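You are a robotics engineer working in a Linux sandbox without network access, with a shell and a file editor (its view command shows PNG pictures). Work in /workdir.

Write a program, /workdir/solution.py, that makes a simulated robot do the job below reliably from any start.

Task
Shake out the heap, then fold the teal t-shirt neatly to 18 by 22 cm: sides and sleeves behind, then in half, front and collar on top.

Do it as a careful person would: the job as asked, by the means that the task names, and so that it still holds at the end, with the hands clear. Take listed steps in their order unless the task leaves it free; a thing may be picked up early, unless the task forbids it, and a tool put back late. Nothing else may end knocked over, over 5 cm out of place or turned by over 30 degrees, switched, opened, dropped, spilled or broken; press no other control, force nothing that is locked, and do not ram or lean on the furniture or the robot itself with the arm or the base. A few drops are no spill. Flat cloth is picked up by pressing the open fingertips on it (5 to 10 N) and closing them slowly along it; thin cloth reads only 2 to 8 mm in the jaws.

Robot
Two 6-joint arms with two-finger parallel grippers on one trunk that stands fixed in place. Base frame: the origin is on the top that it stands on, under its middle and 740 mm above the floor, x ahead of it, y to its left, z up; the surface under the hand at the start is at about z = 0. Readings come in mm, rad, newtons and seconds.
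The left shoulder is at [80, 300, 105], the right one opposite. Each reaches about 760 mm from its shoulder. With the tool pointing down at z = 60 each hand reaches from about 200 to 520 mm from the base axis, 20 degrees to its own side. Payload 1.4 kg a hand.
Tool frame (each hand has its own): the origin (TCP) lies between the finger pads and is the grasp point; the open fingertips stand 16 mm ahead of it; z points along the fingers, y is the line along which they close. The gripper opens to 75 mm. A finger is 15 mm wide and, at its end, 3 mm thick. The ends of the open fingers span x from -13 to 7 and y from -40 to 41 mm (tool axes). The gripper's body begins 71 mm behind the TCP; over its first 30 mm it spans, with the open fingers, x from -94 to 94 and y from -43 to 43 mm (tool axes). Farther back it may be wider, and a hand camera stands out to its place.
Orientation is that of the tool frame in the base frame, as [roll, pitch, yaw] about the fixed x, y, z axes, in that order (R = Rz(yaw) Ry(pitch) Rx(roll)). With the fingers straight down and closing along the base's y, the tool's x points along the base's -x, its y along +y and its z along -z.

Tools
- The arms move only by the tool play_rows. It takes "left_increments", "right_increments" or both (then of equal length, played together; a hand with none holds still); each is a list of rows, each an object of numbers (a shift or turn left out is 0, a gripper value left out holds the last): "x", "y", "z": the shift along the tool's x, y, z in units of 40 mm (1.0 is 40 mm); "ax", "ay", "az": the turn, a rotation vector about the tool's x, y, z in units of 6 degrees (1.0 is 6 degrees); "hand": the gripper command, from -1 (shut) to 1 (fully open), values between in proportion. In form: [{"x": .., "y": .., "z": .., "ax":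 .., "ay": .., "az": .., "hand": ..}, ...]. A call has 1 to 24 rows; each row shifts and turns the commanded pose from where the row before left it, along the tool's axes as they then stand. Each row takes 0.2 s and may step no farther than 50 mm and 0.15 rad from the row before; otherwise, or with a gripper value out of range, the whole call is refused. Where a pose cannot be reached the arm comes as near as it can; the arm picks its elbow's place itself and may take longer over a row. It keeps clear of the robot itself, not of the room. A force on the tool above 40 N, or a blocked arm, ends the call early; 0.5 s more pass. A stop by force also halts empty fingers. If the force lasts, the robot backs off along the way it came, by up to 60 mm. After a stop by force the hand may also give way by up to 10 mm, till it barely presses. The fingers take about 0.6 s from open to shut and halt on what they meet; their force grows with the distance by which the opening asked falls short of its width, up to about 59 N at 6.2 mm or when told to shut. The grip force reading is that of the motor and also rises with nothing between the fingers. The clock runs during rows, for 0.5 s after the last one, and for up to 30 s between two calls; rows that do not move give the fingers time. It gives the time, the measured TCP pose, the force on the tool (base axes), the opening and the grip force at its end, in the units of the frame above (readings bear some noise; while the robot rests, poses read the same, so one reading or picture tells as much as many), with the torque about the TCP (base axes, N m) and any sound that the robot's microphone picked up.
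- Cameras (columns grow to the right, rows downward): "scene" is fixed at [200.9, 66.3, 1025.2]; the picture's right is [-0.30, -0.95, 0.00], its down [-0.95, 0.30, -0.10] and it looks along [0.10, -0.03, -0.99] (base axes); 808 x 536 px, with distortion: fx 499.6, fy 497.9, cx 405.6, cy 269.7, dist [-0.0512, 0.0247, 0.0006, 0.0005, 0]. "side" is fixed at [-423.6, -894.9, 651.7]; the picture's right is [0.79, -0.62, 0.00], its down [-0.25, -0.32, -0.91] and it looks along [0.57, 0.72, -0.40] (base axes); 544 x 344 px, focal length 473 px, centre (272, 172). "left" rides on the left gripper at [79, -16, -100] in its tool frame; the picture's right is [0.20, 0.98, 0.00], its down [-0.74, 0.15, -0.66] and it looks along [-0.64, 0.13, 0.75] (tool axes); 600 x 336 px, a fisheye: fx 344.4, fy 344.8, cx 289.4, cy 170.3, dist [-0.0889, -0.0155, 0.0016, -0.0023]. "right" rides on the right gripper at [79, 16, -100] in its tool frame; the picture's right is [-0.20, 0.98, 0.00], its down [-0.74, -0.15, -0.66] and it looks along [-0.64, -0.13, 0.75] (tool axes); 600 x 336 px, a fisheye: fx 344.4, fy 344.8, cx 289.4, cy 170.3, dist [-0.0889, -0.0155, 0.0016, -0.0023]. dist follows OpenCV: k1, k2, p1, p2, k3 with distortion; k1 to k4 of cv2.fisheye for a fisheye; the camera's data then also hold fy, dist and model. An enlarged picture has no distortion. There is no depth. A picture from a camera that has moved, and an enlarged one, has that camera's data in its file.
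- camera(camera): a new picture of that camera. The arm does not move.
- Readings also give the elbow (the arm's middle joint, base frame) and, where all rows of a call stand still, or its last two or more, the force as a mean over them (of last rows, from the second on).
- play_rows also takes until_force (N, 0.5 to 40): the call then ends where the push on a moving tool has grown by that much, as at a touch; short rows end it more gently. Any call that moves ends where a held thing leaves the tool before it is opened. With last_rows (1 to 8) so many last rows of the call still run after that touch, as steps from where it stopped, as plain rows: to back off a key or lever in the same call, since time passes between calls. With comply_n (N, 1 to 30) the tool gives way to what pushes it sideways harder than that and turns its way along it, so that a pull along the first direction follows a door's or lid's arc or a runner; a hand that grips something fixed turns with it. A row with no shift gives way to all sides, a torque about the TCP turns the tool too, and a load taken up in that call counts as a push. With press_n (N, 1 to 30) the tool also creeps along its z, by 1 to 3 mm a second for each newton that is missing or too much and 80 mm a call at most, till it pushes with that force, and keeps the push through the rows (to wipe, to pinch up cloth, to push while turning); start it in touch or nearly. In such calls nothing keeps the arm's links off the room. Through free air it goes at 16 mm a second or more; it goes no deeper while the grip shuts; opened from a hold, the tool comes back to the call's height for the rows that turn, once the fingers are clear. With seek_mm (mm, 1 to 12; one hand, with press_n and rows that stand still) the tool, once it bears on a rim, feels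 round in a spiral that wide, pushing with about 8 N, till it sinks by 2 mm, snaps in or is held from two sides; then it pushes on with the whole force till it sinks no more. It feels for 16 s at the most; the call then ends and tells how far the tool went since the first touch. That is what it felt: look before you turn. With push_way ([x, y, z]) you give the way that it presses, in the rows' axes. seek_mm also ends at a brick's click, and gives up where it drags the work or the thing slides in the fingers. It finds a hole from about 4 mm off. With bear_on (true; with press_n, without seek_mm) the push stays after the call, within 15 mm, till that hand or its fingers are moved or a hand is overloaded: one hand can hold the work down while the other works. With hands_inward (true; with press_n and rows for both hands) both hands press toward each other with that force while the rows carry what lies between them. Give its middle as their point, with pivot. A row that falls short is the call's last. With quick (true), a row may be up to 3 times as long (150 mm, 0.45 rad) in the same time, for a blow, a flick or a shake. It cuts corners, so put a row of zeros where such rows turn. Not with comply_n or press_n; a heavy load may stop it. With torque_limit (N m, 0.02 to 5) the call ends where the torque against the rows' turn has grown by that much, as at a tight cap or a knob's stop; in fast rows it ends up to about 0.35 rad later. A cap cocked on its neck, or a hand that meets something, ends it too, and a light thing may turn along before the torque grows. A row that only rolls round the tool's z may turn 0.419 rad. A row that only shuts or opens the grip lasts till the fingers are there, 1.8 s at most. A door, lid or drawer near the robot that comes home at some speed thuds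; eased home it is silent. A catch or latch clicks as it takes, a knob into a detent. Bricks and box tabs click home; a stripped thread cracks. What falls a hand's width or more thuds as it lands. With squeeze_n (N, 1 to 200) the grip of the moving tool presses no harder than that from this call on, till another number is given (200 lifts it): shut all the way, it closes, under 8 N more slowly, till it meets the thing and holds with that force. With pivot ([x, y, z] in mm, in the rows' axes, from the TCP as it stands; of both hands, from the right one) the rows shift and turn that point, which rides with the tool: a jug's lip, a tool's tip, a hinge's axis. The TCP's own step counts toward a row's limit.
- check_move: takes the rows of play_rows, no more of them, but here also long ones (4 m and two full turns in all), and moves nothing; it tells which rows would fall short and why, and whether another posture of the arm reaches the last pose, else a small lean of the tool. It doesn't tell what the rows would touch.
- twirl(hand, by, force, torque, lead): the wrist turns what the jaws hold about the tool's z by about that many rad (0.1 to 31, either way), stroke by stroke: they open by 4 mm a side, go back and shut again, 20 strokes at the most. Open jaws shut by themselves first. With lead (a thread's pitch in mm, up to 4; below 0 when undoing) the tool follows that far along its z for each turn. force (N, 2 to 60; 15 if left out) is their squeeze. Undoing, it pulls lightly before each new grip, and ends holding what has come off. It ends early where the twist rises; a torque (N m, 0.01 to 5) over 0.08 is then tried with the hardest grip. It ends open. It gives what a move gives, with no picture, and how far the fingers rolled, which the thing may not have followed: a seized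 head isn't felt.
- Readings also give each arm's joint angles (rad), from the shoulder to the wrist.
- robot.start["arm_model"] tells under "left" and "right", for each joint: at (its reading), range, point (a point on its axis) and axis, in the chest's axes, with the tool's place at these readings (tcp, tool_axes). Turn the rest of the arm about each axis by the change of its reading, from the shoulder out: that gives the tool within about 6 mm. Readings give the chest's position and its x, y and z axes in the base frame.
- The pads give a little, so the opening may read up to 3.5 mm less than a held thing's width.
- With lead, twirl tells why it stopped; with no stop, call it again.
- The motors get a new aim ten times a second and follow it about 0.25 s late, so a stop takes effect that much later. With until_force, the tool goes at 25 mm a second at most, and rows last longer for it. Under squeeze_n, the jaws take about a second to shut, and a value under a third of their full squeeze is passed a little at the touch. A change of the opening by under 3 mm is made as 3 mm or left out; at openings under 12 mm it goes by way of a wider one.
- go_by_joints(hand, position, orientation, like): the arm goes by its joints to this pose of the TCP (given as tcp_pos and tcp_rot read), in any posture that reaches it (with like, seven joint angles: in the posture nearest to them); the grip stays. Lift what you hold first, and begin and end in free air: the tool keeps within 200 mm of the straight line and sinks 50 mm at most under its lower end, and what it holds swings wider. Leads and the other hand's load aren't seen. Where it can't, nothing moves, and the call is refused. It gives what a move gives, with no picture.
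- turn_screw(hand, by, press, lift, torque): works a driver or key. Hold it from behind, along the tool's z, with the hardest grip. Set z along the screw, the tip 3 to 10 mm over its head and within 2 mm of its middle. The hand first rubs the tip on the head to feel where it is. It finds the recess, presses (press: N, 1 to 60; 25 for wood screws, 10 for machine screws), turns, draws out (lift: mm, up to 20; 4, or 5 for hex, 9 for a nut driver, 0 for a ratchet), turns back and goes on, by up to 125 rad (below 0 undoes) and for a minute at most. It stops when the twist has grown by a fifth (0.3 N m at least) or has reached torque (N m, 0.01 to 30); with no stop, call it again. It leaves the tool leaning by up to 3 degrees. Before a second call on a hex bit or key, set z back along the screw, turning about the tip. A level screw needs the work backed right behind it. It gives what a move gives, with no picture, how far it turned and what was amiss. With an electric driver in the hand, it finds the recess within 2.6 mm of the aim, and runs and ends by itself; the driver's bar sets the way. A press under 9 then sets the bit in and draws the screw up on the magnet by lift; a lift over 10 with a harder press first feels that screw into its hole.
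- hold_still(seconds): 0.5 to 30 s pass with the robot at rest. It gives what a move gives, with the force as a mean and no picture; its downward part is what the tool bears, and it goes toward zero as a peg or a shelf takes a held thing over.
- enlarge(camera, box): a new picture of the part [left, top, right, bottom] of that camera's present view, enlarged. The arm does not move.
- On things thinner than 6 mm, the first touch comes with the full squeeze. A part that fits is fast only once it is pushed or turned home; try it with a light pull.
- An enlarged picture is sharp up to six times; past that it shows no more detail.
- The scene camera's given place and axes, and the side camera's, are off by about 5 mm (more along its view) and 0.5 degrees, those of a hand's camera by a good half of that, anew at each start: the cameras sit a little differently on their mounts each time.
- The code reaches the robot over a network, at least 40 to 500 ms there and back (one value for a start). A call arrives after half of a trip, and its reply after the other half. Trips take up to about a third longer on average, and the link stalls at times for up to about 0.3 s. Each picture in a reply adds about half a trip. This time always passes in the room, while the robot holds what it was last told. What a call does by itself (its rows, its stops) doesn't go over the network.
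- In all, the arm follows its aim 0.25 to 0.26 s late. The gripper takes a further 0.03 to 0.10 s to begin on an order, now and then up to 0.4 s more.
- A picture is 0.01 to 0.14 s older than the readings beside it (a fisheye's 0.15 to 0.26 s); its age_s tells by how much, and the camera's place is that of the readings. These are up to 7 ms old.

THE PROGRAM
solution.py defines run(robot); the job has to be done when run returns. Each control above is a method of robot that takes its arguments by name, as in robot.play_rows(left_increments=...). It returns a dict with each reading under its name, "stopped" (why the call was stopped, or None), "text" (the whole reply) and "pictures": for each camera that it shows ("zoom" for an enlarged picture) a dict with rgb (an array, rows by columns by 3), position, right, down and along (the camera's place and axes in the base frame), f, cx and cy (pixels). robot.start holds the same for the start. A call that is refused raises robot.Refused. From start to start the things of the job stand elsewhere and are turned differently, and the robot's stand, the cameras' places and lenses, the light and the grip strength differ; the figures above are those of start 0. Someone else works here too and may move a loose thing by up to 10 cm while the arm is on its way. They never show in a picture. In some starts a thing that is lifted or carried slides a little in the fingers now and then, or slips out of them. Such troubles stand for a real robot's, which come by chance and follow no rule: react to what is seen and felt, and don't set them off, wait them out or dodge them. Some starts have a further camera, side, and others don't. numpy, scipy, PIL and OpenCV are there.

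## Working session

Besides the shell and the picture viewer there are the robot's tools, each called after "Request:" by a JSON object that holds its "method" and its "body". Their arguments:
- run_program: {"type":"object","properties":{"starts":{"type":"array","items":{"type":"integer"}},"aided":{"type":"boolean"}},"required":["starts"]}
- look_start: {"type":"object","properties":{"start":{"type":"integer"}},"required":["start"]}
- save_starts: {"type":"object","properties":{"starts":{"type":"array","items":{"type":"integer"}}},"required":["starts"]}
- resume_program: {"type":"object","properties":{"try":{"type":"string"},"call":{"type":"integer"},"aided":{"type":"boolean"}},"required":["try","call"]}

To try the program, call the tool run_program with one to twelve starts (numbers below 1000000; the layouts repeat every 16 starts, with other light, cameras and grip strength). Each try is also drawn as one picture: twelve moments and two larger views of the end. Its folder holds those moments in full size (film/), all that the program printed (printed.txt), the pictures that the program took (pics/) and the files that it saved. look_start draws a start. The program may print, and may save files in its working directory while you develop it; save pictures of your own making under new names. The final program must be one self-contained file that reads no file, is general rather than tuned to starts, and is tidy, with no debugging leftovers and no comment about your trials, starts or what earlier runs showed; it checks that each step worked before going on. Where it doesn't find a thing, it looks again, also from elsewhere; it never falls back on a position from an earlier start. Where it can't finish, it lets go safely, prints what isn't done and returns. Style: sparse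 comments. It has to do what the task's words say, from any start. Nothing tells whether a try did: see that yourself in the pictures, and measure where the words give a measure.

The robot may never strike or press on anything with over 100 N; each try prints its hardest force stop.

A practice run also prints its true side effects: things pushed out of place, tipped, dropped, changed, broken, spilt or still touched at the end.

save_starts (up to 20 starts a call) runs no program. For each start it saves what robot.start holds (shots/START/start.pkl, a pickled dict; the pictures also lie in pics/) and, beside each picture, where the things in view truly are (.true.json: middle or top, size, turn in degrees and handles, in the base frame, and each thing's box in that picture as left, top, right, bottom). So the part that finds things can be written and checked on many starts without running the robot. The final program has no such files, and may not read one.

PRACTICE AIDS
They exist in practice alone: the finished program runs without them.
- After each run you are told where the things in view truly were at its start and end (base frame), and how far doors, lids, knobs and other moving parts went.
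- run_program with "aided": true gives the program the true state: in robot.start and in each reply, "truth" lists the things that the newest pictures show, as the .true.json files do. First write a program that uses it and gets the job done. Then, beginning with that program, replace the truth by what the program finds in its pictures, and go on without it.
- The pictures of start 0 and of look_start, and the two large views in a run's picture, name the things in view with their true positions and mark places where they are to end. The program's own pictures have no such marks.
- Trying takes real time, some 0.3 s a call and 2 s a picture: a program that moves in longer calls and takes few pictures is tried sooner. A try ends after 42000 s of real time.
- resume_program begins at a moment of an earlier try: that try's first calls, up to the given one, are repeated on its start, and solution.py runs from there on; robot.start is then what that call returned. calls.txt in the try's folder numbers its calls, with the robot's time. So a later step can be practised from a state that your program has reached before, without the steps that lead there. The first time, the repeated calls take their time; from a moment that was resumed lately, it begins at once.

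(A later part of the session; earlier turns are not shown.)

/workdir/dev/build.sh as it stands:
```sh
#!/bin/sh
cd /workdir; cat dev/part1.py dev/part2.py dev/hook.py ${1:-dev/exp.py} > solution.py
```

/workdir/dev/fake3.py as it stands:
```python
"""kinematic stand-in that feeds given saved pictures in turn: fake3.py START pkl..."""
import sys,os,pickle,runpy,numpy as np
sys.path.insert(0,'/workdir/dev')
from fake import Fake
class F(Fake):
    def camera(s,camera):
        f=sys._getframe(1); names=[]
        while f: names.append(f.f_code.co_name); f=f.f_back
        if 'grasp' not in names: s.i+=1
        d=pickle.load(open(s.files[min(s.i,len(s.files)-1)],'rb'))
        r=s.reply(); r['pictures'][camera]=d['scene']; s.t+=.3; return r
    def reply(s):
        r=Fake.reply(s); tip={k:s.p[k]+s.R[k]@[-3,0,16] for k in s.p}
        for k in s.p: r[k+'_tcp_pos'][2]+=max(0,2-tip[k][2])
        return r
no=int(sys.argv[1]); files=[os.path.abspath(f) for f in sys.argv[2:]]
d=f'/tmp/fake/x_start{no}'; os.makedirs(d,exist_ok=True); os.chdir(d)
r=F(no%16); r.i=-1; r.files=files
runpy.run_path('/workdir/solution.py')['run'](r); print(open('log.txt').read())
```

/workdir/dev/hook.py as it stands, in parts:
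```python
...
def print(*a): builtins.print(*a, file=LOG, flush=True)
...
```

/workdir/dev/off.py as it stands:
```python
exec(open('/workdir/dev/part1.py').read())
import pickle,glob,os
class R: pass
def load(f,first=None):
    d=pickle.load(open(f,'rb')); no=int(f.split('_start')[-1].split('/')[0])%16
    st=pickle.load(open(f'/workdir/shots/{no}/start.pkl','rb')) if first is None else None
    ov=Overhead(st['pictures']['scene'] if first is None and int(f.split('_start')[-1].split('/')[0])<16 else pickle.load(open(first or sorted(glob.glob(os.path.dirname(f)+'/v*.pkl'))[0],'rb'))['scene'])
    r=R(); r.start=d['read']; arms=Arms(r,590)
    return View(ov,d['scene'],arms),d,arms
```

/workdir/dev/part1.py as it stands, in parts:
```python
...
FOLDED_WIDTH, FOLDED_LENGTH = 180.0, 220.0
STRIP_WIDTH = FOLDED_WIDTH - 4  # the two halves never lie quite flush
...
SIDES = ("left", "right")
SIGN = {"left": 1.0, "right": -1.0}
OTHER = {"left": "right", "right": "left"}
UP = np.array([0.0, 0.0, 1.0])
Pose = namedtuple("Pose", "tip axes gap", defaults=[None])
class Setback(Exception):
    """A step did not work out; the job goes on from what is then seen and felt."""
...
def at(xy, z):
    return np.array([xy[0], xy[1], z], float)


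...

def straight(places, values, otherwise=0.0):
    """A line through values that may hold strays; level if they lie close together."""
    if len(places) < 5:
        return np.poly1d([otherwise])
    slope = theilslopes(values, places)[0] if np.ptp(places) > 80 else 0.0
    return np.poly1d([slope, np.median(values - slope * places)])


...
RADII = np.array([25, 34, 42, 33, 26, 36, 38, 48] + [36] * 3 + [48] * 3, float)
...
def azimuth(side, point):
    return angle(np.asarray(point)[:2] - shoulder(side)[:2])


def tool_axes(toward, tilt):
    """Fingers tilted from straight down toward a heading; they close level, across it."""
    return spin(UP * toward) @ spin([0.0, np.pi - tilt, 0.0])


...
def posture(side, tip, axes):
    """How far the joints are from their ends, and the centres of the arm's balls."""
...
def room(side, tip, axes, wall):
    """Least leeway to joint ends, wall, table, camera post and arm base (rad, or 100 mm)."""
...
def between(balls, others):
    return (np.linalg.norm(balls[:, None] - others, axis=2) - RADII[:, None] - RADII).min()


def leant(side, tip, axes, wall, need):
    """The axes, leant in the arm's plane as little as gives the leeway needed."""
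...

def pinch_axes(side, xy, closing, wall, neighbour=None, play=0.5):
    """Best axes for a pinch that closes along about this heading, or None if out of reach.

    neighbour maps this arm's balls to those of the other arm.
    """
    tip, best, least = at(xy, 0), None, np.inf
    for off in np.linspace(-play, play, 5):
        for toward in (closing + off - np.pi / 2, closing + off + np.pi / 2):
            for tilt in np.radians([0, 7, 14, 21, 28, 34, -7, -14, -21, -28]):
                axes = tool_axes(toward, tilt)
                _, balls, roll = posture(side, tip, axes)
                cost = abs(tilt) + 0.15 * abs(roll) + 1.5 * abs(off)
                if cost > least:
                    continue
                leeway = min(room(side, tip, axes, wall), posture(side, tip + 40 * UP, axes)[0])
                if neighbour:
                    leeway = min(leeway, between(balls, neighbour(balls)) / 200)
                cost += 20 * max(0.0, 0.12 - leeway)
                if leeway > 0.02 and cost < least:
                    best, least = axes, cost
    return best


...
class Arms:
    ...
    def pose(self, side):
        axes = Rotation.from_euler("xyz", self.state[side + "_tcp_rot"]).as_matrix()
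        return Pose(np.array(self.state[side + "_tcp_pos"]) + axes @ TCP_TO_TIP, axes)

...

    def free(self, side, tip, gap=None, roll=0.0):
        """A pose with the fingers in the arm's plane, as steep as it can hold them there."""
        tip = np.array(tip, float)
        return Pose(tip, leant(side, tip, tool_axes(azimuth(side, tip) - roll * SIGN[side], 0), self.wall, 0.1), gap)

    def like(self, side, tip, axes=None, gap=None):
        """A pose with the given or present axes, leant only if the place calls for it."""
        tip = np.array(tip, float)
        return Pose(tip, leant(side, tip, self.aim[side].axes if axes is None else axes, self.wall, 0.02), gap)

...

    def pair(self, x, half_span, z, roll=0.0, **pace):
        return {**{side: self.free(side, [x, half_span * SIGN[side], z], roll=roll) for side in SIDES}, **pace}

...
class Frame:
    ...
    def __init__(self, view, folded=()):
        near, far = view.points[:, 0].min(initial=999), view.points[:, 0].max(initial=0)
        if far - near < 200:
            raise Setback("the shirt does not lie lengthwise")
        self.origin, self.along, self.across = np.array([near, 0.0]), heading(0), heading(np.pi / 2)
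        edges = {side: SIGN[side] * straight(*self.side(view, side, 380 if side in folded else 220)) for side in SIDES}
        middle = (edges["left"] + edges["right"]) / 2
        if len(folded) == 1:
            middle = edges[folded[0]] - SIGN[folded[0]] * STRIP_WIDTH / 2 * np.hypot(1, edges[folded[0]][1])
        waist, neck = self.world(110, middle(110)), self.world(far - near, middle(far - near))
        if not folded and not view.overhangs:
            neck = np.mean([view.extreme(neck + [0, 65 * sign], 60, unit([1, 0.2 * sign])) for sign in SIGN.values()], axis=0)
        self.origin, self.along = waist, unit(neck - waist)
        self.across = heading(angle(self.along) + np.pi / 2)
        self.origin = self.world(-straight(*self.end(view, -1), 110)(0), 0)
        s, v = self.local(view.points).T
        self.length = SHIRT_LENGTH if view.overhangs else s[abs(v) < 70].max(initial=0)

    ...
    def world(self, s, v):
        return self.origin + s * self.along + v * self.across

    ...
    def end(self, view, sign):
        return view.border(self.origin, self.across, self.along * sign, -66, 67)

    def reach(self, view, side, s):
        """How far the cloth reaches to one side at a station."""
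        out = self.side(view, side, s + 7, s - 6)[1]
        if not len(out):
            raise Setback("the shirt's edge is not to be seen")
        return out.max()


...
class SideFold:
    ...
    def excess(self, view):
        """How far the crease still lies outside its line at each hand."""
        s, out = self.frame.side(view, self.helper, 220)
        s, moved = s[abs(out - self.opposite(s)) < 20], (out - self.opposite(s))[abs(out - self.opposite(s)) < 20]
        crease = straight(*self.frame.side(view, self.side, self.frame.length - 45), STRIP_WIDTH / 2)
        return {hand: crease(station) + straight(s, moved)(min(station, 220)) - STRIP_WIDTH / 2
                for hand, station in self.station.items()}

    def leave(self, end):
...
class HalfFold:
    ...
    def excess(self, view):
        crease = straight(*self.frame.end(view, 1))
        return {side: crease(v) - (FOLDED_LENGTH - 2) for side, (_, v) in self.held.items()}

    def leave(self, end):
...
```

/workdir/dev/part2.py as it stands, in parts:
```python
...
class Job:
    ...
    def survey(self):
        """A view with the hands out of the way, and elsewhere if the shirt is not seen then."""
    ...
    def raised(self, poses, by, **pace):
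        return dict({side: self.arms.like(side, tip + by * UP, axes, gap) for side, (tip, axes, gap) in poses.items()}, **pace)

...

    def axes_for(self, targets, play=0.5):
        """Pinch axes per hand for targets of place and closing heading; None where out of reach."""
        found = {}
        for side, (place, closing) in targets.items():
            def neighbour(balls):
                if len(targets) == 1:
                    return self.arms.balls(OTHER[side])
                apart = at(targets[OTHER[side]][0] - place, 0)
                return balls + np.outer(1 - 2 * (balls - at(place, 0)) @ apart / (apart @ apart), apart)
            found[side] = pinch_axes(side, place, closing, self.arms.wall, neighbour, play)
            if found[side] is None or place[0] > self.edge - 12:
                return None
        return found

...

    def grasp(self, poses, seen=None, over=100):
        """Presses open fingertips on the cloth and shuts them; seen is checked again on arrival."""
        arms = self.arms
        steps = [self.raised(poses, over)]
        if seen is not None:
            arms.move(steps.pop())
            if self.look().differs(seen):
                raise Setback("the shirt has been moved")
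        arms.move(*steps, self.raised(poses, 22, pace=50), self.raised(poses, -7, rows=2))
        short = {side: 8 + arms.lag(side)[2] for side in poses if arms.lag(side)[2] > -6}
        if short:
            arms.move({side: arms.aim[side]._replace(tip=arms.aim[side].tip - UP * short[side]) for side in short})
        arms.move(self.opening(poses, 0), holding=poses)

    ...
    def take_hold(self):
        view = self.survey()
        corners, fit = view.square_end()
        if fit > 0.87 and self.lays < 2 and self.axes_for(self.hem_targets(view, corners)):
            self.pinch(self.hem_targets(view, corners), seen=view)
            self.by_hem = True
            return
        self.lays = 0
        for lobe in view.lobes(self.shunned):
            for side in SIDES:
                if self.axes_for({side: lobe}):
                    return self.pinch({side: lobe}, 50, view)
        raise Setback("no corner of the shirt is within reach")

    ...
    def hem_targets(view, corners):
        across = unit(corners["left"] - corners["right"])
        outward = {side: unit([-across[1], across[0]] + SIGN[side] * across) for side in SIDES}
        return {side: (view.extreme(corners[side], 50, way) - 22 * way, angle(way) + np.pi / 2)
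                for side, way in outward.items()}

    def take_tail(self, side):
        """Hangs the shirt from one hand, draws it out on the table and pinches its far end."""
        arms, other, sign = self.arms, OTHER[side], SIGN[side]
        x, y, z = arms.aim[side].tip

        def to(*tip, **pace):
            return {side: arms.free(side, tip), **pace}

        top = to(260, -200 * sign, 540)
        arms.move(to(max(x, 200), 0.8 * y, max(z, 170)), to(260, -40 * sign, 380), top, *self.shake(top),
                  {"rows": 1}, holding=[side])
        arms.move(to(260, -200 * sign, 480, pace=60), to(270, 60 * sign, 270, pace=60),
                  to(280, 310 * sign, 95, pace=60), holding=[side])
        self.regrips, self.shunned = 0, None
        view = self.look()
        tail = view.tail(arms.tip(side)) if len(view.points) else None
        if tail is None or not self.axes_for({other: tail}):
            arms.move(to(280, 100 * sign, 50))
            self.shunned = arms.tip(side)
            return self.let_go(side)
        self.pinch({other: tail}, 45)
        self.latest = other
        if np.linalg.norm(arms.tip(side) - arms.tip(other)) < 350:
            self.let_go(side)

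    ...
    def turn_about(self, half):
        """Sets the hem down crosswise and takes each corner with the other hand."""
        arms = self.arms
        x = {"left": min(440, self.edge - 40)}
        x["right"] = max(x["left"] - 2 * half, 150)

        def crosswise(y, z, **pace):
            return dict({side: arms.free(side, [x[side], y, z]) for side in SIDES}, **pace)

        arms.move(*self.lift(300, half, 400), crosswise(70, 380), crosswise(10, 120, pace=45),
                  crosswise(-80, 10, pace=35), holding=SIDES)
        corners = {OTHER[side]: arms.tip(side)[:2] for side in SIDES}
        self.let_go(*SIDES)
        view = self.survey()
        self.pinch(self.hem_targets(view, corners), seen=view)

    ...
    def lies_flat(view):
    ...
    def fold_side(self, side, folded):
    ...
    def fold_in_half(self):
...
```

```bash
cd /workdir; sh dev/build.sh; R=runs/009_start4; Q=runs/019_start4
python3 dev/fake3.py 4 $R/v01*.pkl $R/v02*.pkl $R/v03*.pkl $R/v03*.pkl $R/v04*.pkl $R/v05*.pkl runs/013_start4/v02*.pkl $R/v05*.pkl 2>&1 | cut -c1-200 | head -90
```

```text
began 23:35:40 /tmp/fake/x_start4 {'wide': (24, 16), 'long': 28, 'centre': 1}
#1 [1.5|0] survey l [290 410 165] e[0 0 0] F[0 0 0] o75.0 f0 t0 | r [ 290 -410  165] e[0 0 0] F[0 0 0] o75.0 f0 t-0
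#2    v01_take_hold area 26812 print 64 open 0.19 top 97.0 [[256, -158, 2], [264, -99, 1], [247, -41, 1], [327, -174, 1], [294, -106, 61]]
    pinch left [261.49 -39.51] closing -26 fingers [-0. -0. -1.]
#3 [4.7|1] grasp l [261 -40 100] e[0 0 0] F[0 0 0] o50.0 f0 t0
#5 [6.5|1] grasp l [261 -40   2] e[0 0 9] F[0 0 0] o50.0 f0 t0
#6 [7.4|1] grasp l [261 -40   2] e[0 0 9] F[0 0 0] o4 f0 t0
#7 [11.9|1] take_tail l [ 260 -200  540] e[0 0 0] F[0 0 0] o4 f0 t0
#8 [15.2|1] take_tail l [280 310  95] e[0 0 0] F[0 0 0] o4 f0 t-0
#9    v02_take_tail area 50123 print 27 open 0.19 top 97.0 [[256, -158, 2], [264, -99, 1], [247, -41, 1], [327, -174, 1], [294, -106, 61]]
    pinch right [ 295.23 -363.88] closing 33 fingers [ 0. -0. -1.]
#10 [17.8|1] grasp r [ 295 -364    2] e[0 0 9] F[0 0 0] o45.0 f0 t0
#11 [18.7|1] grasp r [ 295 -364    2] e[0 0 9] F[0 0 0] o4 f0 t0
#12 [21.6|1] spread l [245 215 470] e[0 0 0] F[0 0 0] o4 f0 t-0 | r [ 245 -215  470] e[0 0 0] F[0 0 0] o4 f0 t-0
#13 [22.5|1] spread l [245 231 470] e[0 0 0] F[0 0 0] o4 f0 t-0 | r [ 245 -231  470] e[0 0 0] F[0 0 0] o4 f0 t-0
#14 [23.4|1] spread l [245 247 470] e[0 0 0] F[0 0 0] o4 f0 t0 | r [ 245 -247  470] e[0 0 0] F[0 0 0] o4 f0 t-0
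#15 [27.5|1] spread l [470 237  60] e[0 0 0] F[0 0 0] o4 f0 t0 | r [ 470 -237   60] e[0 0 0] F[0 0 0] o4 f0 t-0
#16    v03_spread area 60202 print 63 open 0.19 top 97.0 [[256, -158, 2], [264, -99, 1], [247, -41, 1], [327, -174, 1], [294, -106, 61]]
#17 [29.3|1] regrip r [ 400 -300  170] e[0 0 0] F[0 0 0] o60.0 f0 t-0
#18    v04_regrip area 60202 print 63 open 0.19 top 97.0 [[256, -158, 2], [264, -99, 1], [247, -41, 1], [327, -174, 1], [294, -106, 61]]
    pinch right [ 527. -219.] closing 90 fingers [ 0.47  0.   -0.88]
#19 [31.7|1] grasp r [ 527 -219    2] e[0 0 9] F[0 0 0] o42.00000000000001 f0 t-0
#20 [32.6|1] grasp r [ 527 -219    2] e[0 0 9] F[0 0 0] o4 f0 t-0
#21 [35.1|2] spread l [245 215 470] e[0 0 0] F[0 0 0] o4 f0 t0 | r [ 245 -215  470] e[0 0 0] F[0 0 0] o4 f0 t-0
#22 [36.0|2] spread l [245 231 470] e[0 0 0] F[0 0 0] o4 f0 t-0 | r [ 245 -231  470] e[0 0 0] F[0 0 0] o4 f0 t-0
#23 [36.9|2] spread l [245 247 470] e[0 0 0] F[0 0 0] o4 f0 t0 | r [ 245 -247  470] e[0 0 0] F[0 0 0] o4 f0 t-0
#24 [41.0|2] spread l [470 237  60] e[0 0 0] F[0 0 0] o4 f0 t0 | r [ 470 -237   60] e[0 0 0] F[0 0 0] o4 f0 t-0
#25    v05_spread area 87310 print 155 open 0.19 top 97.0 [[256, -158, 2], [264, -99, 1], [247, -41, 1], [327, -174, 1], [294, -106, 61]]
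#26 [43.2|2] let_go l [290 410 165] e[0 0 0] F[0 0 0] o75.0 f0 t-0 | r [ 290 -410  165] e[0 0 0] F[0 0 0] o75.0 f0 t-0
#27    v06_take_hold area 85231 print 0 open 0.19 top 97.0 [[256, -158, 2], [264, -99, 1], [247, -41, 1], [327, -174, 1], [294, -106, 61]]
    pinch left [293.54 142.55] closing 40 fingers [ 0. -0. -1.]
    pinch right [ 273.02 -134.03] closing 130 fingers [ 0.  0. -1.]
#28 [45.4|2] grasp l [294 143 100] e[0 0 0] F[0 0 0] o40.0 f0 t0 | r [ 273 -134  100] e[0 0 0] F[0 0 0] o40.0 f0 t-0
#30 [47.2|2] grasp l [294 143   2] e[0 0 9] F[0 0 0] o40.0 f0 t0 | r [ 273 -134    2] e[0 0 9] F[0 0 0] o40.0 f0 t-0
#31 [48.1|2] grasp l [294 143   2] e[0 0 9] F[0 0 0] o4 f0 t0 | r [ 273 -134    2] e[0 0 9] F[0 0 0] o4 f0 t-0
#32 [51.6|2] lay_by_hem l [330 145 490] e[0 0 0] F[0 0 0] o4 f0 t0 | r [ 330 -145  490] e[0 0 0] F[0 0 0] o4 f0 t0
    ? arms apart (8, 'row', 23, 'balls', 5, 5)
#34 [58.0|2] lay_by_hem l [ 98 145   2] e[0 0 4] F[0 0 0] o4 f0 t2 | r [  98 -145    2] e[0 0 4] F[0 0 0] o4 f0 t-2
#35    v07_lay_by_hem area 108965 print 8235 open 0.19 top 97.0 [[256, -158, 2], [264, -99, 1], [247, -41, 1], [327, -174, 1], [294, -106, 61]]
    ? arms apart (-13, 'row', 17, 'balls', 7, 5)
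#37 [63.9|2] turn_about l [440 -80  10] e[0 0 0] F[0 0 0] o4 f0 t0 | r [151 -80  10] e[0 0 0] F[0 0 0] o4 f0 t-0
#38 [66.8|2] let_go l [290 410 165] e[0 0 0] F[0 0 0] o75.0 f0 t-0 | r [ 290 -410  165] e[0 0 0] F[0 0 0] o75.0 f0 t0
#39    v08_turn_about area 85231 print 0 open 0.19 top 97.0 [[256, -158, 2], [264, -99, 1], [247, -41, 1], [327, -174, 1], [294, -106, 61]]
setback: the place to pinch is out of reach
#40 [68.4|3] let_go l [290 410 165] e[0 0 0] F[0 0 0] o75.0 f0 t-0 | r [ 290 -410  165] e[0 0 0] F[0 0 0] o75.0 f0 t0
#41    v09_take_hold area 85231 print 0 open 0.19 top 97.0 [[256, -158, 2], [264, -99, 1], [247, -41, 1], [327, -174, 1], [294, -106, 61]]
    pinch left [293.54 142.55] closing 40 fingers [ 0. -0. -1.]
    pinch right [ 273.02 -134.03] closing 130 fingers [ 0.  0. -1.]
#42 [70.6|3] grasp l [294 143 100] e[0 0 0] F[0 0 0] o40.0 f0 t0 | r [ 273 -134  100] e[0 0 0] F[0 0 0] o40.0 f0 t-0
#44 [72.4|3] grasp l [294 143   2] e[0 0 9] F[0 0 0] o40.0 f0 t0 | r [ 273 -134    2] e[0 0 9] F[0 0 0] o40.0 f0 t-0
#45 [73.3|3] grasp l [294 143   2] e[0 0 9] F[0 0 0] o4 f0 t0 | r [ 273 -134    2] e[0 0 9] F[0 0 0] o4 f0 t-0
#46 [76.8|3] lay_by_hem l [330 145 490] e[0 0 0] F[0 0 0] o4 f0 t0 | r [ 330 -145  490] e[0 0 0] F[0 0 0] o4 f0 t0
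    ? arms apart (8, 'row', 23, 'balls', 5, 5)
#48 [83.2|3] lay_by_hem l [ 98 145   2] e[0 0 4] F[0 0 0] o4 f0 t2 | r [  98 -145    2] e[0 0 4] F[0 0 0] o4 f0 t-2
#49    v10_lay_by_hem area 85231 print 0 open 0.19 top 97.0 [[256, -158, 2], [264, -99, 1], [247, -41, 1], [327, -174, 1], [294, -106, 61]]
    ? arms apart (8, 'row', 0, 'balls', 5, 5)
#51 [86.5|3] lay_by_hem l [290 410 165] e[0 0 0] F[0 0 0] o75.0 f0 t-0 | r [ 290 -410  165] e[0 0 0] F[0 0 0] o75.0 f0 t0
#52    v11_lay_by_hem area 85231 print 0 open 0.19 top 97.0 [[256, -158, 2], [264, -99, 1], [247, -41, 1], [327, -174, 1], [294, -106, 61]]
flat? [254.35 -26.18] [0.99 0.14] 291.97236887118476 157.64319487476786 83.79661994788064 139.42979020852934
#54    v12_take_hold area 85231 print 0 open 0.19 top 97.0 [[256, -158, 2], [264, -99, 1], [247, -41, 1], [327, -174, 1], [294, -106, 61]]
    pinch left [293.54 142.55] closing 40 fingers [ 0. -0. -1.]
    pinch right [ 273.02 -134.03] closing 130 fingers [ 0.  0. -1.]
#55 [89.3|4] grasp l [294 143 100] e[0 0 0] F[0 0 0] o40.0 f0 t0 | r [ 273 -134  100] e[0 0 0] F[0 0 0] o40.0 f0 t0
#57 [91.1|4] grasp l [294 143   2] e[0 0 9] F[0 0 0] o40.0 f0 t0 | r [ 273 -134    2] e[0 0 9] F[0 0 0] o40.0 f0 t0
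#58 [92.0|4] grasp l [294 143   2] e[0 0 9] F[0 0 0] o4 f0 t0 | r [ 273 -134    2] e[0 0 9] F[0 0 0] o4 f0 t0
#59 [95.5|4] lay_by_hem l [330 145 490] e[0 0 0] F[0 0 0] o4 f0 t0 | r [ 330 -145  490] e[0 0 0] F[0 0 0] o4 f0 t0
    ? arms apart (8, 'row', 23, 'balls', 5, 5)
#61 [101.9|4] lay_by_hem l [ 98 145   2] e[0 0 4] F[0 0 0] o4 f0 t2 | r [  98 -145    2] e[0 0 4] F[0 0 0] o4 f0 t-2
#62    v13_lay_by_hem area 85231 print 0 open 0.19 top 97.0 [[256, -158, 2], [264, -99, 1], [247, -41, 1], [327, -174, 1], [294, -106, 61]]
    ? arms apart (8, 'row', 0, 'balls', 5, 5)
#64 [105.2|4] lay_by_hem l [290 410 165] e[0 0 0] F[0 0 0] o75.0 f0 t-0 | r [ 290 -410  165] e[0 0 0] F[0 0 0] o75.0 f0 t0
#65    v14_lay_by_hem area 85231 print 0 open 0.19 top 97.0 [[256, -158, 2], [264, -99, 1], [247, -41, 1], [327, -174, 1], [294, -106, 61]]
flat? [254.35 -26.18] [0.99 0.14] 291.97236887118476 157.64319487476786 83.79661994788064 139.42979020852934
#67    v15_take_hold area 85231 print 0 open 0.19 top 97.0 [[256, -158, 2], [264, -99, 1], [247, -41, 1], [327, -174, 1], [294, -106, 61]]
    pinch right [ 485.7 -230.9] closing -151 fingers [-0.  0. -1.]
#68 [109.0|4] grasp r [ 486 -231  100] e[0 0 0] F[0 0 0] o50.0 f0 t-0
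#70 [110.8|4] grasp r [ 486 -231    2] e[0 0 9] F[0 0 0] o50.0 f0 t-0
#71 [111.7|4] grasp r [ 486 -231    2] e[0 0 9] F[0 0 0] o4 f0 t-0
#73 [118.1|4] take_tail r [260 200 540] e[0 0 0] F[0 0 0] o4 f0 t0
#74 [121.4|5] take_tail r [ 280 -310   95] e[0 0 0] F[0 0 0] o4 f0 t0
#75    v16_take_tail area 85231 print 0 open 0.19 top 97.0 [[256, -158, 2], [264, -99, 1], [247, -41, 1], [327, -174, 1], [294, -106, 61]]
    pinch left [476.52 162.22] closing 21 fingers [ 0.09 -0.23 -0.97]
#76 [124.6|5] grasp l [477 162   2] e[0 0 9] F[0 0 0] o45.0 f0 t0
#77 [125.5|5] grasp l [477 162   2] e[0 0 9] F[0 0 0] o4 f0 t0
#78 [128.4|5] spread l [245 215 470] e[0 0 0] F[0 0 0] o4 f0 t0 | r [ 245 -215  470] e[0 0 0] F[0 0 0] o4 f0 t0
#79 [129.3|5] spread l [245 231 470] e[0 0 0] F[0 0 0] o4 f0 t0 | r [ 245 -231  470] e[0 0 0] F[0 0 0] o4 f0 t0
#80 [130.2|5] spread l [245 247 470] e[0 0 0] F[0 0 0] o4 f0 t0 | r [ 245 -247  470] e[0 0 0] F[0 0 0] o4 f0 t0
#81 [134.3|5] spread l [470 237  60] e[0 0 0] F[0 0 0] o4 f0 t0 | r [ 470 -237   60] e[0 0 0] F[0 0 0] o4 f0 t0
#82    v17_spread area 85231 print 0 open 0.19 top 97.0 [[256, -158, 2], [264, -99, 1], [247, -41, 1], [327, -174, 1], [294, -106, 61]]
#83 [136.5|5] let_go l [290 410 165] e[0 0 0] F[0 0 0] o75.0 f0 t-0 | r [ 290 -410  165] e[0 0 0] F[0 0 0] o75.0 f0 t0
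```

```bash
cd /workdir; cat > /tmp/e.py <<'EOF'
V = dict(wide=(24, 16), long=28, centre=1)
def experiment(job):
    print(job.lies_flat(job.survey()))
    job.fold_side('left', ())
    job.fold_side('right', ('left',))
    job.fold_in_half()
EOF
sleep 20; cat dev/part1.py dev/part2.py dev/hook.py /tmp/e.py > /tmp/sol2.py; sed "s#/workdir/solution.py#/tmp/sol2.py#; s#/tmp/fake/x_#/tmp/fake2/x_#" dev/fake3.py > /tmp/fake4.py; Q=runs/019_start4
python3 /tmp/fake4.py 4 $Q/v01*.pkl $Q/v02*.pkl $Q/v03*.pkl $Q/v03*.pkl $Q/v03*.pkl $Q/v04*.pkl $Q/v05*.pkl $Q/v06*.pkl $Q/v06*.pkl runs/020_start4/v02*.pkl runs/020_start4/v03*.pkl 2>&1 | cut -c1-200 | head -90
```

```text
began 23:36:09 /tmp/fake2/x_start4 {'wide': (24, 16), 'long': 28, 'centre': 1}
#1 [1.5|0] survey l [290 410 165] e[0 0 0] F[0 0 0] o75.0 f0 t0 | r [ 290 -410  165] e[0 0 0] F[0 0 0] o75.0 f0 t-0
#2    v01_experiment area 132722 print 8296 open 0.19 top 97.0 [[256, -158, 2], [264, -99, 1], [247, -41, 1], [327, -174, 1], [294, -106, 61]]
flat? [62.17  9.6 ] [ 1.   -0.06] 427.3468579195695 154.37203211344712 4.241209871863475 182.1812623141281
False
#3    v02_fold_side area 132719 print 8284 open 0.19 top 97.0 [[256, -158, 2], [264, -99, 1], [247, -41, 1], [327, -174, 1], [294, -106, 61]]
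frame [62.17  9.6 ] [ 1.   -0.06] 427.3468579195695
    pinch left [376.11 178.45] closing 45 fingers [ 0.15 -0.15 -0.98]
    pinch right [116.15 146.56] closing 86 fingers [-0.29  0.02 -0.96]
#6 [4.9|0] grasp l [376 178  60] e[0 0 0] F[0 0 0] o36.0 f0 t0 | r [116 147  60] e[0 0 0] F[0 0 0] o36.0 f0 t0
#8 [6.5|0] grasp l [376 178   2] e[0 0 9] F[0 0 0] o36.0 f0 t0 | r [116 147   2] e[0 0 9] F[0 0 0] o36.0 f0 t0
#9 [7.4|0] grasp l [376 178   2] e[0 0 9] F[0 0 0] o4 f0 t0 | r [116 147   2] e[0 0 9] F[0 0 0] o4 f0 t0
#10 [9.9|0] turn_over l [367  32  25] e[0 0 0] F[0 0 0] o4 f0 t6 | r [112  87  20] e[0 0 0] F[0 0 0] o4 f0 t43
#11    v03_turn_over area 54833 print 632 open 0.19 top 97.0 [[256, -158, 2], [264, -99, 1], [247, -41, 1], [327, -174, 1], [294, -106, 61]]
excess {'left': np.float64(-82.01726953062845), 'right': np.float64(30.81655667900384)}
#12 [11.5|0] turn_over l [367  32  25] e[0 0 0] F[0 0 0] o4 f0 t6 | r [110  47  20] e[0 0 0] F[0 0 0] o4 f0 t43
#13    v04_turn_over area 54833 print 632 open 0.19 top 97.0 [[256, -158, 2], [264, -99, 1], [247, -41, 1], [327, -174, 1], [294, -106, 61]]
excess {'left': np.float64(-82.0428219900019), 'right': np.float64(30.847241829335942)}
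#14 [13.1|1] turn_over l [367  32  25] e[0 0 0] F[0 0 0] o4 f0 t6 | r [107   7  20] e[0 0 0] F[0 0 0] o4 f0 t43
#15    v05_turn_over area 54833 print 632 open 0.19 top 97.0 [[256, -158, 2], [264, -99, 1], [247, -41, 1], [327, -174, 1], [294, -106, 61]]
excess {'left': np.float64(-80.30032161999863), 'right': np.float64(30.765560273339716)}
#16 [14.7|1] turn_over l [367  32  25] e[0 0 0] F[0 0 0] o4 f0 t6 | r [104 -33  20] e[0 0 0] F[0 0 0] o4 f0 t43
#17 [18.2|1] turn_over l [290 410 165] e[0 0 0] F[0 0 0] o75.0 f0 t-0 | r [ 290 -410  165] e[0 0 0] F[0 0 0] o75.0 f0 t-0
#18    v06_fold_side area 106221 print 5861 open 0.19 top 97.0 [[256, -158, 2], [264, -99, 1], [247, -41, 1], [327, -174, 1], [294, -106, 61]]
frame [59.23 22.23] [ 1.   -0.09] 432.0290865357617
    pinch right [ 349.81 -178.74] closing 126 fingers [ 0.17  0.12 -0.98]
    pinch left [  90.39 -137.48] closing 85 fingers [-0.29  0.03 -0.96]
#21 [21.3|1] grasp l [  90 -137   60] e[0 0 0] F[0 0 0] o36.0 f0 t-0 | r [ 350 -179   60] e[0 0 0] F[0 0 0] o36.0 f0 t-0
#23 [22.9|1] grasp l [  90 -137    2] e[0 0 9] F[0 0 0] o36.0 f0 t-0 | r [ 350 -179    2] e[0 0 9] F[0 0 0] o36.0 f0 t-0
#24 [23.8|1] grasp l [  90 -137    2] e[0 0 9] F[0 0 0] o4 f0 t-0 | r [ 350 -179    2] e[0 0 9] F[0 0 0] o4 f0 t-0
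#25 [26.3|1] turn_over l [ 99 -43  20] e[0 0 0] F[0 0 0] o4 f0 t-43 | r [360 -62  25] e[0 0 0] F[0 0 0] o4 f0 t-6
#26    v07_turn_over area 38563 print 14 open 0.19 top 97.0 [[256, -158, 2], [264, -99, 1], [247, -41, 1], [327, -174, 1], [294, -106, 61]]
excess {'right': np.float64(-12.743436246850862), 'left': np.float64(-6.075903855046562)}
#27 [30.1|1] turn_over l [290 410 165] e[0 0 0] F[0 0 0] o75.0 f0 t-0 | r [ 290 -410  165] e[0 0 0] F[0 0 0] o75.0 f0 t-0
#28    v08_take_shoulders area 71774 print 1775 open 0.19 top 97.0 [[256, -158, 2], [264, -99, 1], [247, -41, 1], [327, -174, 1], [294, -106, 61]]
strip [53.41 16.68] [ 1.   -0.07] 433.35710681153785 [array([86.7 , 83.49]), array([86.4 , 83.52])]
    pinch left [459.01  61.51] closing 41 fingers [ 0.36 -0.41 -0.84]
    pinch right [461.07 -79.69] closing 131 fingers [ 0.41  0.36 -0.84]
#30 [32.6|1] grasp l [459  62  60] e[0 0 0] F[0 0 0] o36.0 f0 t0 | r [461 -80  60] e[0 0 0] F[0 0 0] o36.0 f0 t-0
#32 [34.2|1] grasp l [459  62   2] e[0 0 9] F[0 0 0] o36.0 f0 t0 | r [461 -80   2] e[0 0 9] F[0 0 0] o36.0 f0 t-0
#33 [35.1|1] grasp l [459  62   2] e[0 0 9] F[0 0 0] o4 f0 t0 | r [461 -80   2] e[0 0 9] F[0 0 0] o4 f0 t-0
#34 [36.6|1] fold_in_half l [492  59  14] e[0 0 0] F[0 0 0] o4 f0 t0 | r [494 -82  14] e[0 0 0] F[0 0 0] o4 f0 t-0
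#35    v09_fold_in_half area 71774 print 1775 open 0.19 top 97.0 [[256, -158, 2], [264, -99, 1], [247, -41, 1], [327, -174, 1], [294, -106, 61]]
hem [53.41 16.68]
#38 [41.7|1] turn_over l [120  83  18] e[0 0 0] F[0 0 0] o4 f0 t15 | r [ 99 -57  18] e[0 0 0] F[0 0 0] o4 f0 t-15
#39    v10_turn_over area 24649 print 0 open 0.19 top 97.0 [[256, -158, 2], [264, -99, 1], [247, -41, 1], [327, -174, 1], [294, -106, 61]]
excess {'left': np.float64(-3.3940660200623824), 'right': np.float64(-18.34961520313152)}
    ? arms apart (11, 'row', 3, 'balls', 5, 5)
#40 [45.3|1] turn_over l [290 410 165] e[0 0 0] F[0 0 0] o75.0 f0 t0 | r [ 290 -410  165] e[0 0 0] F[0 0 0] o75.0 f0 t-0
#41    v11_fold_in_half area 38569 print 0 open 0.19 top 97.0 [[256, -158, 2], [264, -99, 1], [247, -41, 1], [327, -174, 1], [294, -106, 61]]
folded ((155.3407440185547, 8.189140319824219), (183.40316772460938, 219.98983764648438), 81.97276306152344) 38569 0 50.44799302251776
```

```bash
cd /workdir; cat > /tmp/t.py <<'EOF'
exec(open('/workdir/dev/off.py').read())
np.set_printoptions(precision=0,suppress=True,linewidth=200)
v,d,arms=load(glob.glob('runs/019_start4/v01*.pkl')[0])
for xl,xr in ((440,151),(460,171),(359,150)):
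  for y,z in ((70,380),(0,380),(-40,380),(10,120),(-30,200),(-40,120),(-80,10),(-110,10),(-130,10)):
    P={'left':arms.free('left',[xl,y,z]),'right':arms.free('right',[xr,y,z])}
    a,b=(posture(k,*P[k][:2])[1] for k in SIDES)
    dd=np.linalg.norm(a[:,None]-b,axis=2)-RADII[:,None]-RADII
    print(xl,xr,y,z,round(dd.min()),np.unravel_index(dd.argmin(),dd.shape),[round(room(k,*P[k][:2],545),2) for k in SIDES],[round(np.degrees(np.arccos(-P[k].axes[2,2]))) for k in SIDES])
EOF
python3 /tmp/t.py
```

```text
440 151 70 380 111 (np.int64(9), np.int64(1)) [np.float64(0.15), np.float64(0.13)] [60, 53]
440 151 0 380 139 (np.int64(6), np.int64(2)) [np.float64(0.16), np.float64(0.12)] [64, 50]
440 151 -40 380 156 (np.int64(6), np.int64(2)) [np.float64(0.14), np.float64(0.16)] [66, 53]
440 151 10 120 -13 (np.int64(7), np.int64(5)) [np.float64(0.13), np.float64(0.11)] [18, 0]
440 151 -30 200 67 (np.int64(9), np.int64(5)) [np.float64(0.13), np.float64(0.13)] [34, 16]
440 151 -40 120 18 (np.int64(8), np.int64(5)) [np.float64(0.15), np.float64(0.16)] [25, 0]
440 151 -80 10 50 (np.int64(7), np.int64(5)) [np.float64(0.16), np.float64(0.62)] [21, 0]
440 151 -110 10 56 (np.int64(8), np.int64(5)) [np.float64(0.16), np.float64(0.38)] [25, 0]
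440 151 -130 10 57 (np.int64(9), np.int64(5)) [np.float64(0.14), np.float64(0.2)] [28, 0]
460 171 70 380 107 (np.int64(9), np.int64(1)) [np.float64(0.16), np.float64(0.11)] [62, 53]
460 171 0 380 134 (np.int64(10), np.int64(1)) [np.float64(0.1), np.float64(0.13)] [64, 50]
460 171 -40 380 151 (np.int64(6), np.int64(2)) [np.float64(0.15), np.float64(0.17)] [69, 53]
460 171 10 120 -9 (np.int64(7), np.int64(5)) [np.float64(0.1), np.float64(0.15)] [21, 2]
460 171 -30 200 60 (np.int64(9), np.int64(5)) [np.float64(0.12), np.float64(0.13)] [37, 16]
460 171 -40 120 9 (np.int64(8), np.int64(5)) [np.float64(0.13), np.float64(0.16)] [28, 0]
460 171 -80 10 40 (np.int64(8), np.int64(5)) [np.float64(0.14), np.float64(0.61)] [23, 0]
460 171 -110 10 47 (np.int64(9), np.int64(5)) [np.float64(0.15), np.float64(0.47)] [28, 0]
460 171 -130 10 45 (np.int64(9), np.int64(5)) [np.float64(0.12), np.float64(0.3)] [30, 0]
359 150 70 380 87 (np.int64(4), np.int64(0)) [np.float64(0.14), np.float64(0.13)] [53, 53]
359 150 0 380 106 (np.int64(4), np.int64(0)) [np.float64(0.14), np.float64(0.12)] [57, 50]
359 150 -40 380 116 (np.int64(4), np.int64(0)) [np.float64(0.12), np.float64(0.16)] [60, 53]
359 150 10 120 -18 (np.int64(7), np.int64(5)) [np.float64(0.13), np.float64(0.11)] [9, 0]
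359 150 -30 200 34 (np.int64(9), np.int64(5)) [np.float64(0.15), np.float64(0.13)] [25, 16]
359 150 -40 120 -8 (np.int64(8), np.int64(5)) [np.float64(0.15), np.float64(0.16)] [14, 0]
359 150 -80 10 18 (np.int64(8), np.int64(5)) [np.float64(0.1), np.float64(0.62)] [7, 0]
359 150 -110 10 32 (np.int64(8), np.int64(5)) [np.float64(0.15), np.float64(0.37)] [14, 0]
359 150 -130 10 26 (np.int64(9), np.int64(5)) [np.float64(0.11), np.float64(0.19)] [16, 0]
```

```bash
cd /workdir; cat > /tmp/t.py <<'EOF'
exec(open('/workdir/dev/off.py').read())
np.set_printoptions(precision=0,suppress=True,linewidth=200)
v,d,arms=load(glob.glob('runs/019_start4/v01*.pkl')[0])
for tilt in (0.25,0.4):
 for xl,xr in ((440,160),(359,150)):
  for y,z in ((70,380),(30,200),(10,120),(-30,50),(-60,20),(-90,10)):
    P={k:arms.like(k,[x,y,z],tool_axes(azimuth(k,[x,y]),tilt)) for k,x in (('left',xl),('right',xr))}
    P['left']=arms.free('left',[xl,y,z]); t=np.array([xr,y,z]); P['right']=Pose(t,leant('right',t,tool_axes(azimuth('right',t),tilt),545,0.1))
    a,b=(posture(k,*P[k][:2])[1] for k in SIDES)
    dd=np.linalg.norm(a[:,None]-b,axis=2)-RADII[:,None]-RADII
    print(tilt,xl,xr,y,z,round(dd.min()),list(map(int,np.unravel_index(dd.argmin(),dd.shape))),[float(round(room(k,*P[k][:2],545),2)) for k in SIDES],[round(np.degrees(np.arccos(-P[k].axes[2,2]))) for k in SIDES])
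class J: pass
for (xl,xr) in ((440,160),(359,150)):
  for y in (-80,-100):
    t={'left':(np.array([xr+5,y+5.]),np.radians(-135+90)),'right':(np.array([xl-5,y+5.]),np.radians(-45+90))}
    out={}
    for side,(place,closing) in t.items():
        def neighbour(balls):
            apart = at(t[OTHER[side]][0] - place, 0)
            return balls + np.outer(1 - 2 * (balls - at(place, 0)) @ apart / (apart @ apart), apart)
        out[side]=pinch_axes(side,place,closing,545,neighbour)
    if any(a is None for a in out.values()): print(xl,y,{k:a is None for k,a in out.items()}); continue
    for z in (0,100):
        P={k:arms.like(k,at(t[k][0],z),out[k]) for k in SIDES}
        a,b=(posture(k,*P[k][:2])[1] for k in SIDES); dd=np.linalg.norm(a[:,None]-b,axis=2)-RADII[:,None]-RADII
        print('swap',xl,y,z,round(dd.min()),list(map(int,np.unravel_index(dd.argmin(),dd.shape))),[P[k].axes[:,2]*100 for k in SIDES],[P[k].axes[:,0]*100 for k in SIDES])
EOF
python3 /tmp/t.py
```

```text
0.25 440 160 70 380 109 [9, 1] [0.15, 0.14] [60, 53]
0.25 440 160 30 200 48 [8, 5] [0.11, 0.11] [28, 17]
0.25 440 160 10 120 34 [7, 5] [0.13, 0.41] [18, 14]
0.25 440 160 -30 50 50 [7, 5] [0.14, 0.7] [16, 14]
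0.25 440 160 -60 20 67 [8, 5] [0.16, 0.61] [18, 14]
0.25 440 160 -90 10 75 [8, 5] [0.12, 0.33] [21, 14]
0.25 359 150 70 380 87 [4, 0] [0.14, 0.14] [53, 53]
0.25 359 150 30 200 19 [9, 5] [0.13, 0.11] [21, 17]
0.25 359 150 10 120 18 [8, 5] [0.13, 0.41] [9, 14]
0.25 359 150 -30 50 33 [8, 5] [0.17, 0.7] [5, 14]
0.25 359 150 -60 20 39 [8, 5] [0.11, 0.57] [5, 14]
0.25 359 150 -90 10 49 [8, 5] [0.12, 0.29] [9, 14]
0.4 440 160 70 380 109 [9, 1] [0.15, 0.12] [60, 53]
0.4 440 160 30 200 69 [9, 5] [0.11, 0.27] [28, 23]
0.4 440 160 10 120 66 [7, 5] [0.13, 0.59] [18, 23]
0.4 440 160 -30 50 80 [7, 5] [0.14, 0.76] [16, 23]
0.4 440 160 -60 20 94 [8, 5] [0.16, 0.48] [18, 23]
0.4 440 160 -90 10 104 [9, 5] [0.12, 0.21] [21, 23]
0.4 359 150 70 380 87 [4, 0] [0.14, 0.13] [53, 53]
0.4 359 150 30 200 39 [9, 5] [0.13, 0.27] [21, 23]
0.4 359 150 10 120 46 [8, 5] [0.13, 0.59] [9, 23]
0.4 359 150 -30 50 58 [8, 5] [0.17, 0.73] [5, 23]
0.4 359 150 -60 20 64 [8, 5] [0.11, 0.45] [5, 23]
0.4 359 150 -90 10 71 [9, 5] [0.12, 0.17] [9, 23]
440 -80 {'left': False, 'right': True}
440 -100 {'left': False, 'right': True}
359 -80 {'left': False, 'right': True}
359 -100 {'left': False, 'right': True}
```

```bash
cd /workdir; python3 - <<'EOF'
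s=open('dev/part1.py').read()
s=s.replace('''def pinch_axes(side, xy, closing, wall, neighbour=None, play=0.5):
    """Best axes for a pinch that closes along about this heading, or None if out of reach.

    neighbour maps this arm's balls to those of the other arm.
    """
''','''def pinch_axes(side, xy, closing, wall, other_arm):
    """Best axes for a pinch that closes along about this heading, or None if out of reach."""
''')
s=s.replace("np.linspace(-play, play, 5)","np.linspace(-0.5, 0.5, 5)")
s=s.replace('''                leeway = min(room(side, tip, axes, wall), posture(side, tip + 40 * UP, axes)[0])
                if neighbour:
                    leeway = min(leeway, between(balls, neighbour(balls)) / 200)
''','''                leeway = min(room(side, tip, axes, wall), posture(side, tip + 40 * UP, axes)[0],
                             between(balls, other_arm) / 200)
''')
s=s.replace('''    def free(self, side, tip, gap=None, roll=0.0):
        """A pose with the fingers in the arm's plane, as steep as it can hold them there."""
        tip = np.array(tip, float)
        return Pose(tip, leant(side, tip, tool_axes(azimuth(side, tip) - roll * SIGN[side], 0), self.wall, 0.1), gap)
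''','''    def free(self, side, tip, gap=None, tilt=0.0):
        """A pose with the fingers in the arm's plane, as near to this tilt as it can hold them there."""
        tip = np.array(tip, float)
        return Pose(tip, leant(side, tip, tool_axes(azimuth(side, tip), tilt), self.wall, 0.1), gap)
''')
s=s.replace('''    def pair(self, x, half_span, z, roll=0.0, **pace):
        return {**{side: self.free(side, [x, half_span * SIGN[side], z], roll=roll) for side in SIDES}, **pace}''','''    def pair(self, x, half_span, z, **pace):
        return dict({side: self.free(side, [x, half_span * SIGN[side], z]) for side in SIDES}, **pace)''')
s=s.replace('''        s, out = self.frame.side(view, self.helper, 220)
        s, moved = s[abs(out - self.opposite(s)) < 20], (out - self.opposite(s))[abs(out - self.opposite(s)) < 20]
        crease = straight(*self.frame.side(view, self.side, self.frame.length - 45), STRIP_WIDTH / 2)
        return {hand: crease(station) + straight(s, moved)(min(station, 220)) - STRIP_WIDTH / 2
                for hand, station in self.station.items()}
''','''        s, out = self.frame.side(view, self.helper, 220)
        moved = straight(s, out - self.opposite(s), -22, 15)
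        s, out = self.frame.side(view, self.side, self.frame.length - 45)
        beyond = straight(s, out - STRIP_WIDTH / 2, -20, 60)
        return {hand: beyond(station) + moved(min(station, 220)) for hand, station in self.station.items()}
''')
s=s.replace('''def straight(places, values, otherwise=0.0):
    """A line through values that may hold strays; level if they lie close together."""
    if len(places) < 5:
        return np.poly1d([otherwise])
''','''def straight(places, values, least=-np.inf, most=np.inf):
    """A line through the credible values, despite strays; level if they lie close together."""
    credible = (values > least) & (values < most)
    places, values = places[credible], values[credible]
    if len(places) < 5:
        return np.poly1d([0.0])
''')
s=s.replace("self.origin = self.world(-straight(*self.end(view, -1), 110)(0), 0)","self.origin = self.world(-straight(*self.end(view, -1))(0), 0)")
s=s.replace('''        crease = straight(*self.frame.end(view, 1))
        return {side: crease(v) - (FOLDED_LENGTH - 2) for side, (_, v) in self.held.items()}
''','''        v, out = self.frame.end(view, 1)
        beyond = straight(v, out - (FOLDED_LENGTH - 2), -30, 60)
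        return {side: beyond(place[1]) for side, place in self.held.items()}
''')
open('dev/part1.py','w').write(s)
s=open('dev/part2.py').read()
a=s.index("    def axes_for("); b=s.index("    def grasp(")
s=s[:a]+'''    def grip_for(self, targets, gap):
        """Pinching poses for targets of place and closing heading; None if one is out of reach."""
        arms, grip = self.arms, {}
        poses = {side: arms.free(side, at(targets[side][0], 0), tilt=0.3) if side in targets else arms.pose(side)
                 for side in SIDES}
        for side, (place, closing) in targets.items():
            axes = pinch_axes(side, place, closing, arms.wall, posture(OTHER[side], *poses[OTHER[side]][:2])[1])
            if axes is None or place[0] > self.edge - 12:
                return None
            poses[side] = grip[side] = Pose(at(place, 0), axes, gap)
        return grip

    def pinch(self, targets, gap, seen=None):
        grip = self.grip_for(targets, gap)
        if not grip:
            raise Setback("the place to pinch is out of reach")
        self.grasp(grip, seen)

'''+s[b:]
s=s.replace('''self.axes_for(self.hem_targets(view, corners)):
            self.pinch(self.hem_targets(view, corners), seen=view)''','''self.grip_for(self.hem_targets(view, corners), 40):
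            self.pinch(self.hem_targets(view, corners), 40, view)''')
s=s.replace("self.pinch(self.hem_targets(view, corners), seen=view)","self.pinch(self.hem_targets(view, corners), 40, view)")
s=s.replace("self.axes_for({side: lobe})","self.grip_for({side: lobe}, 50)").replace("self.axes_for({other: tail})","self.grip_for({other: tail}, 45)")
s=s.replace('''[x[side], y, z]) for side in SIDES}, **pace)''','''[x[side], y, z], tilt=0.35) for side in SIDES}, **pace)''')
s=s.replace('''crosswise(70, 380), crosswise(10, 120, pace=45),
                  crosswise(-80, 10, pace=35)''','''crosswise(90, 380), crosswise(20, 120, pace=45),
                  crosswise(-70, 10, pace=35)''')
s=s.replace('max(x["left"] - 2 * half, 150)','max(x["left"] - 2 * half, 160)')
open('dev/part2.py','w').write(s)
EOF
cat > /tmp/t.py <<'EOF'
exec(open('/workdir/dev/off.py').read()); exec(open('/workdir/dev/part2.py').read())
np.set_printoptions(precision=0,suppress=True,linewidth=200)
v,d,arms=load(glob.glob('runs/019_start4/v01*.pkl')[0])
job=Job.__new__(Job); job.arms=arms; job.edge=545; arms.wall=545
def test(t):
    g=job.grip_for(t,40)
    if not g: print('none',t); return
    for z in (0,100):
        P=job.raised(g,z)
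        a,b=(posture(k,*P[k][:2])[1] for k in SIDES); dd=np.linalg.norm(a[:,None]-b,axis=2)-RADII[:,None]-RADII
        print([g[k].tip for k in SIDES],z,round(dd.min()),list(map(int,np.unravel_index(dd.argmin(),dd.shape))),[P[k].axes[:,2]*100 for k in SIDES],[P[k].axes[:,0]*100 for k in SIDES])
for (xl,xr) in ((440,160),(359,160)):
  for y in (-50,-70,-100):
    test({'left':(np.array([xr+5,y+5.]),np.radians(-135+90)),'right':(np.array([xl-5,y+5.]),np.radians(-45+90))})
for x in (70,85,100,280):
    test({'left':(np.array([x,140.]),np.radians(135+90)),'right':(np.array([x,-140.]),np.radians(-135+90))})
EOF
python3 /tmp/t.py
```

```text
[array([165., -45.,   0.]), array([435., -45.,   0.])] 0 20 [5, 11] [array([ -9.,  -9., -99.]), array([ 17., -17., -97.])] [array([ 70.,  70., -12.]), array([-69.,  69., -24.])]
[array([165., -45.,   0.]), array([435., -45.,   0.])] 100 -4 [5, 7] [array([ -9.,  -9., -99.]), array([ 20., -15., -97.])] [array([ 70.,  70., -12.]), array([-68.,  69., -25.])]
[array([165., -65.,   0.]), array([435., -65.,   0.])] 0 24 [5, 12] [array([ -9.,  -9., -99.]), array([ 34., -10., -93.])] [array([ 70.,  70., -12.]), array([-90.,  26., -36.])]
[array([165., -65.,   0.]), array([435., -65.,   0.])] 100 -7 [5, 7] [array([ -9.,  -9., -99.]), array([ 34., -10., -93.])] [array([ 70.,  70., -12.]), array([-90.,  26., -36.])]
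[array([165., -95.,   0.]), array([435., -95.,   0.])] 0 23 [5, 12] [array([-17., -17., -97.]), array([ 21., -12., -97.])] [array([ 69.,  69., -24.]), array([ 83., -50.,  24.])]
[array([165., -95.,   0.]), array([435., -95.,   0.])] 100 -17 [5, 8] [array([-17., -17., -97.]), array([ 21., -12., -97.])] [array([ 69.,  69., -24.]), array([ 83., -50.,  24.])]
[array([165., -45.,   0.]), array([354., -45.,   0.])] 0 30 [5, 12] [array([   0.,   -0., -100.]), array([ -9.,   9., -99.])] [array([71., 71., -0.]), array([-70.,  70.,  12.])]
[array([165., -45.,   0.]), array([354., -45.,   0.])] 100 10 [5, 11] [array([   0.,   -0., -100.]), array([ -9.,   9., -99.])] [array([71., 71., -0.]), array([-70.,  70.,  12.])]
[array([165., -65.,   0.]), array([354., -65.,   0.])] 0 23 [5, 12] [array([   0.,   -0., -100.]), array([ -6.,  10., -99.])] [array([71., 71., -0.]), array([-51.,  85.,  12.])]
[array([165., -65.,   0.]), array([354., -65.,   0.])] 100 5 [5, 11] [array([   0.,   -0., -100.]), array([ -6.,  10., -99.])] [array([71., 71., -0.]), array([-51.,  85.,  12.])]
[array([165., -95.,   0.]), array([354., -95.,   0.])] 0 21 [5, 12] [array([ -9.,  -9., -99.]), array([   0.,    0., -100.])] [array([ 70.,  70., -12.]), array([-51.,  86.,  -0.])]
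[array([165., -95.,   0.]), array([354., -95.,   0.])] 100 5 [5, 11] [array([ -9.,  -9., -99.]), array([   0.,    0., -100.])] [array([ 70.,  70., -12.]), array([-51.,  86.,  -0.])]
[array([ 70., 140.,   0.]), array([  70., -140.,    0.])] 0 76 [5, 5] [array([ 25., -25., -93.]), array([   0.,    0., -100.])] [array([-66.,  66., -36.]), array([-71., -71.,  -0.])]
[array([ 70., 140.,   0.]), array([  70., -140.,    0.])] 100 76 [5, 5] [array([ 25., -25., -93.]), array([   0.,    0., -100.])] [array([-66.,  66., -36.]), array([-71., -71.,  -0.])]
[array([ 85., 140.,   0.]), array([  85., -140.,    0.])] 0 96 [4, 5] [array([ 10.,  -6., -99.]), array([   0.,    0., -100.])] [array([ 85., -51.,  12.]), array([-71., -71.,  -0.])]
[array([ 85., 140.,   0.]), array([  85., -140.,    0.])] 100 96 [4, 5] [array([ 10.,  -6., -99.]), array([   0.,    0., -100.])] [array([ 85., -51.,  12.]), array([-71., -71.,  -0.])]
[array([100., 140.,   0.]), array([ 100., -140.,    0.])] 0 41 [5, 5] [array([-31.,  18., -93.]), array([   0.,    0., -100.])] [array([-80.,  48.,  36.]), array([-71., -71.,  -0.])]
[array([100., 140.,   0.]), array([ 100., -140.,    0.])] 100 41 [5, 5] [array([-31.,  18., -93.]), array([   0.,    0., -100.])] [array([-80.,  48.,  36.]), array([-71., -71.,  -0.])]
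[array([280., 140.,   0.]), array([ 280., -140.,    0.])] 0 63 [5, 5] [array([   0.,   -0., -100.]), array([   0.,    0., -100.])] [array([-71.,  71.,  -0.]), array([-71., -71.,  -0.])]
[array([280., 140.,   0.]), array([ 280., -140.,    0.])] 100 63 [5, 5] [array([   0.,   -0., -100.]), array([   0.,    0., -100.])] [array([-71.,  71.,  -0.]), array([-71., -71.,  -0.])]
```

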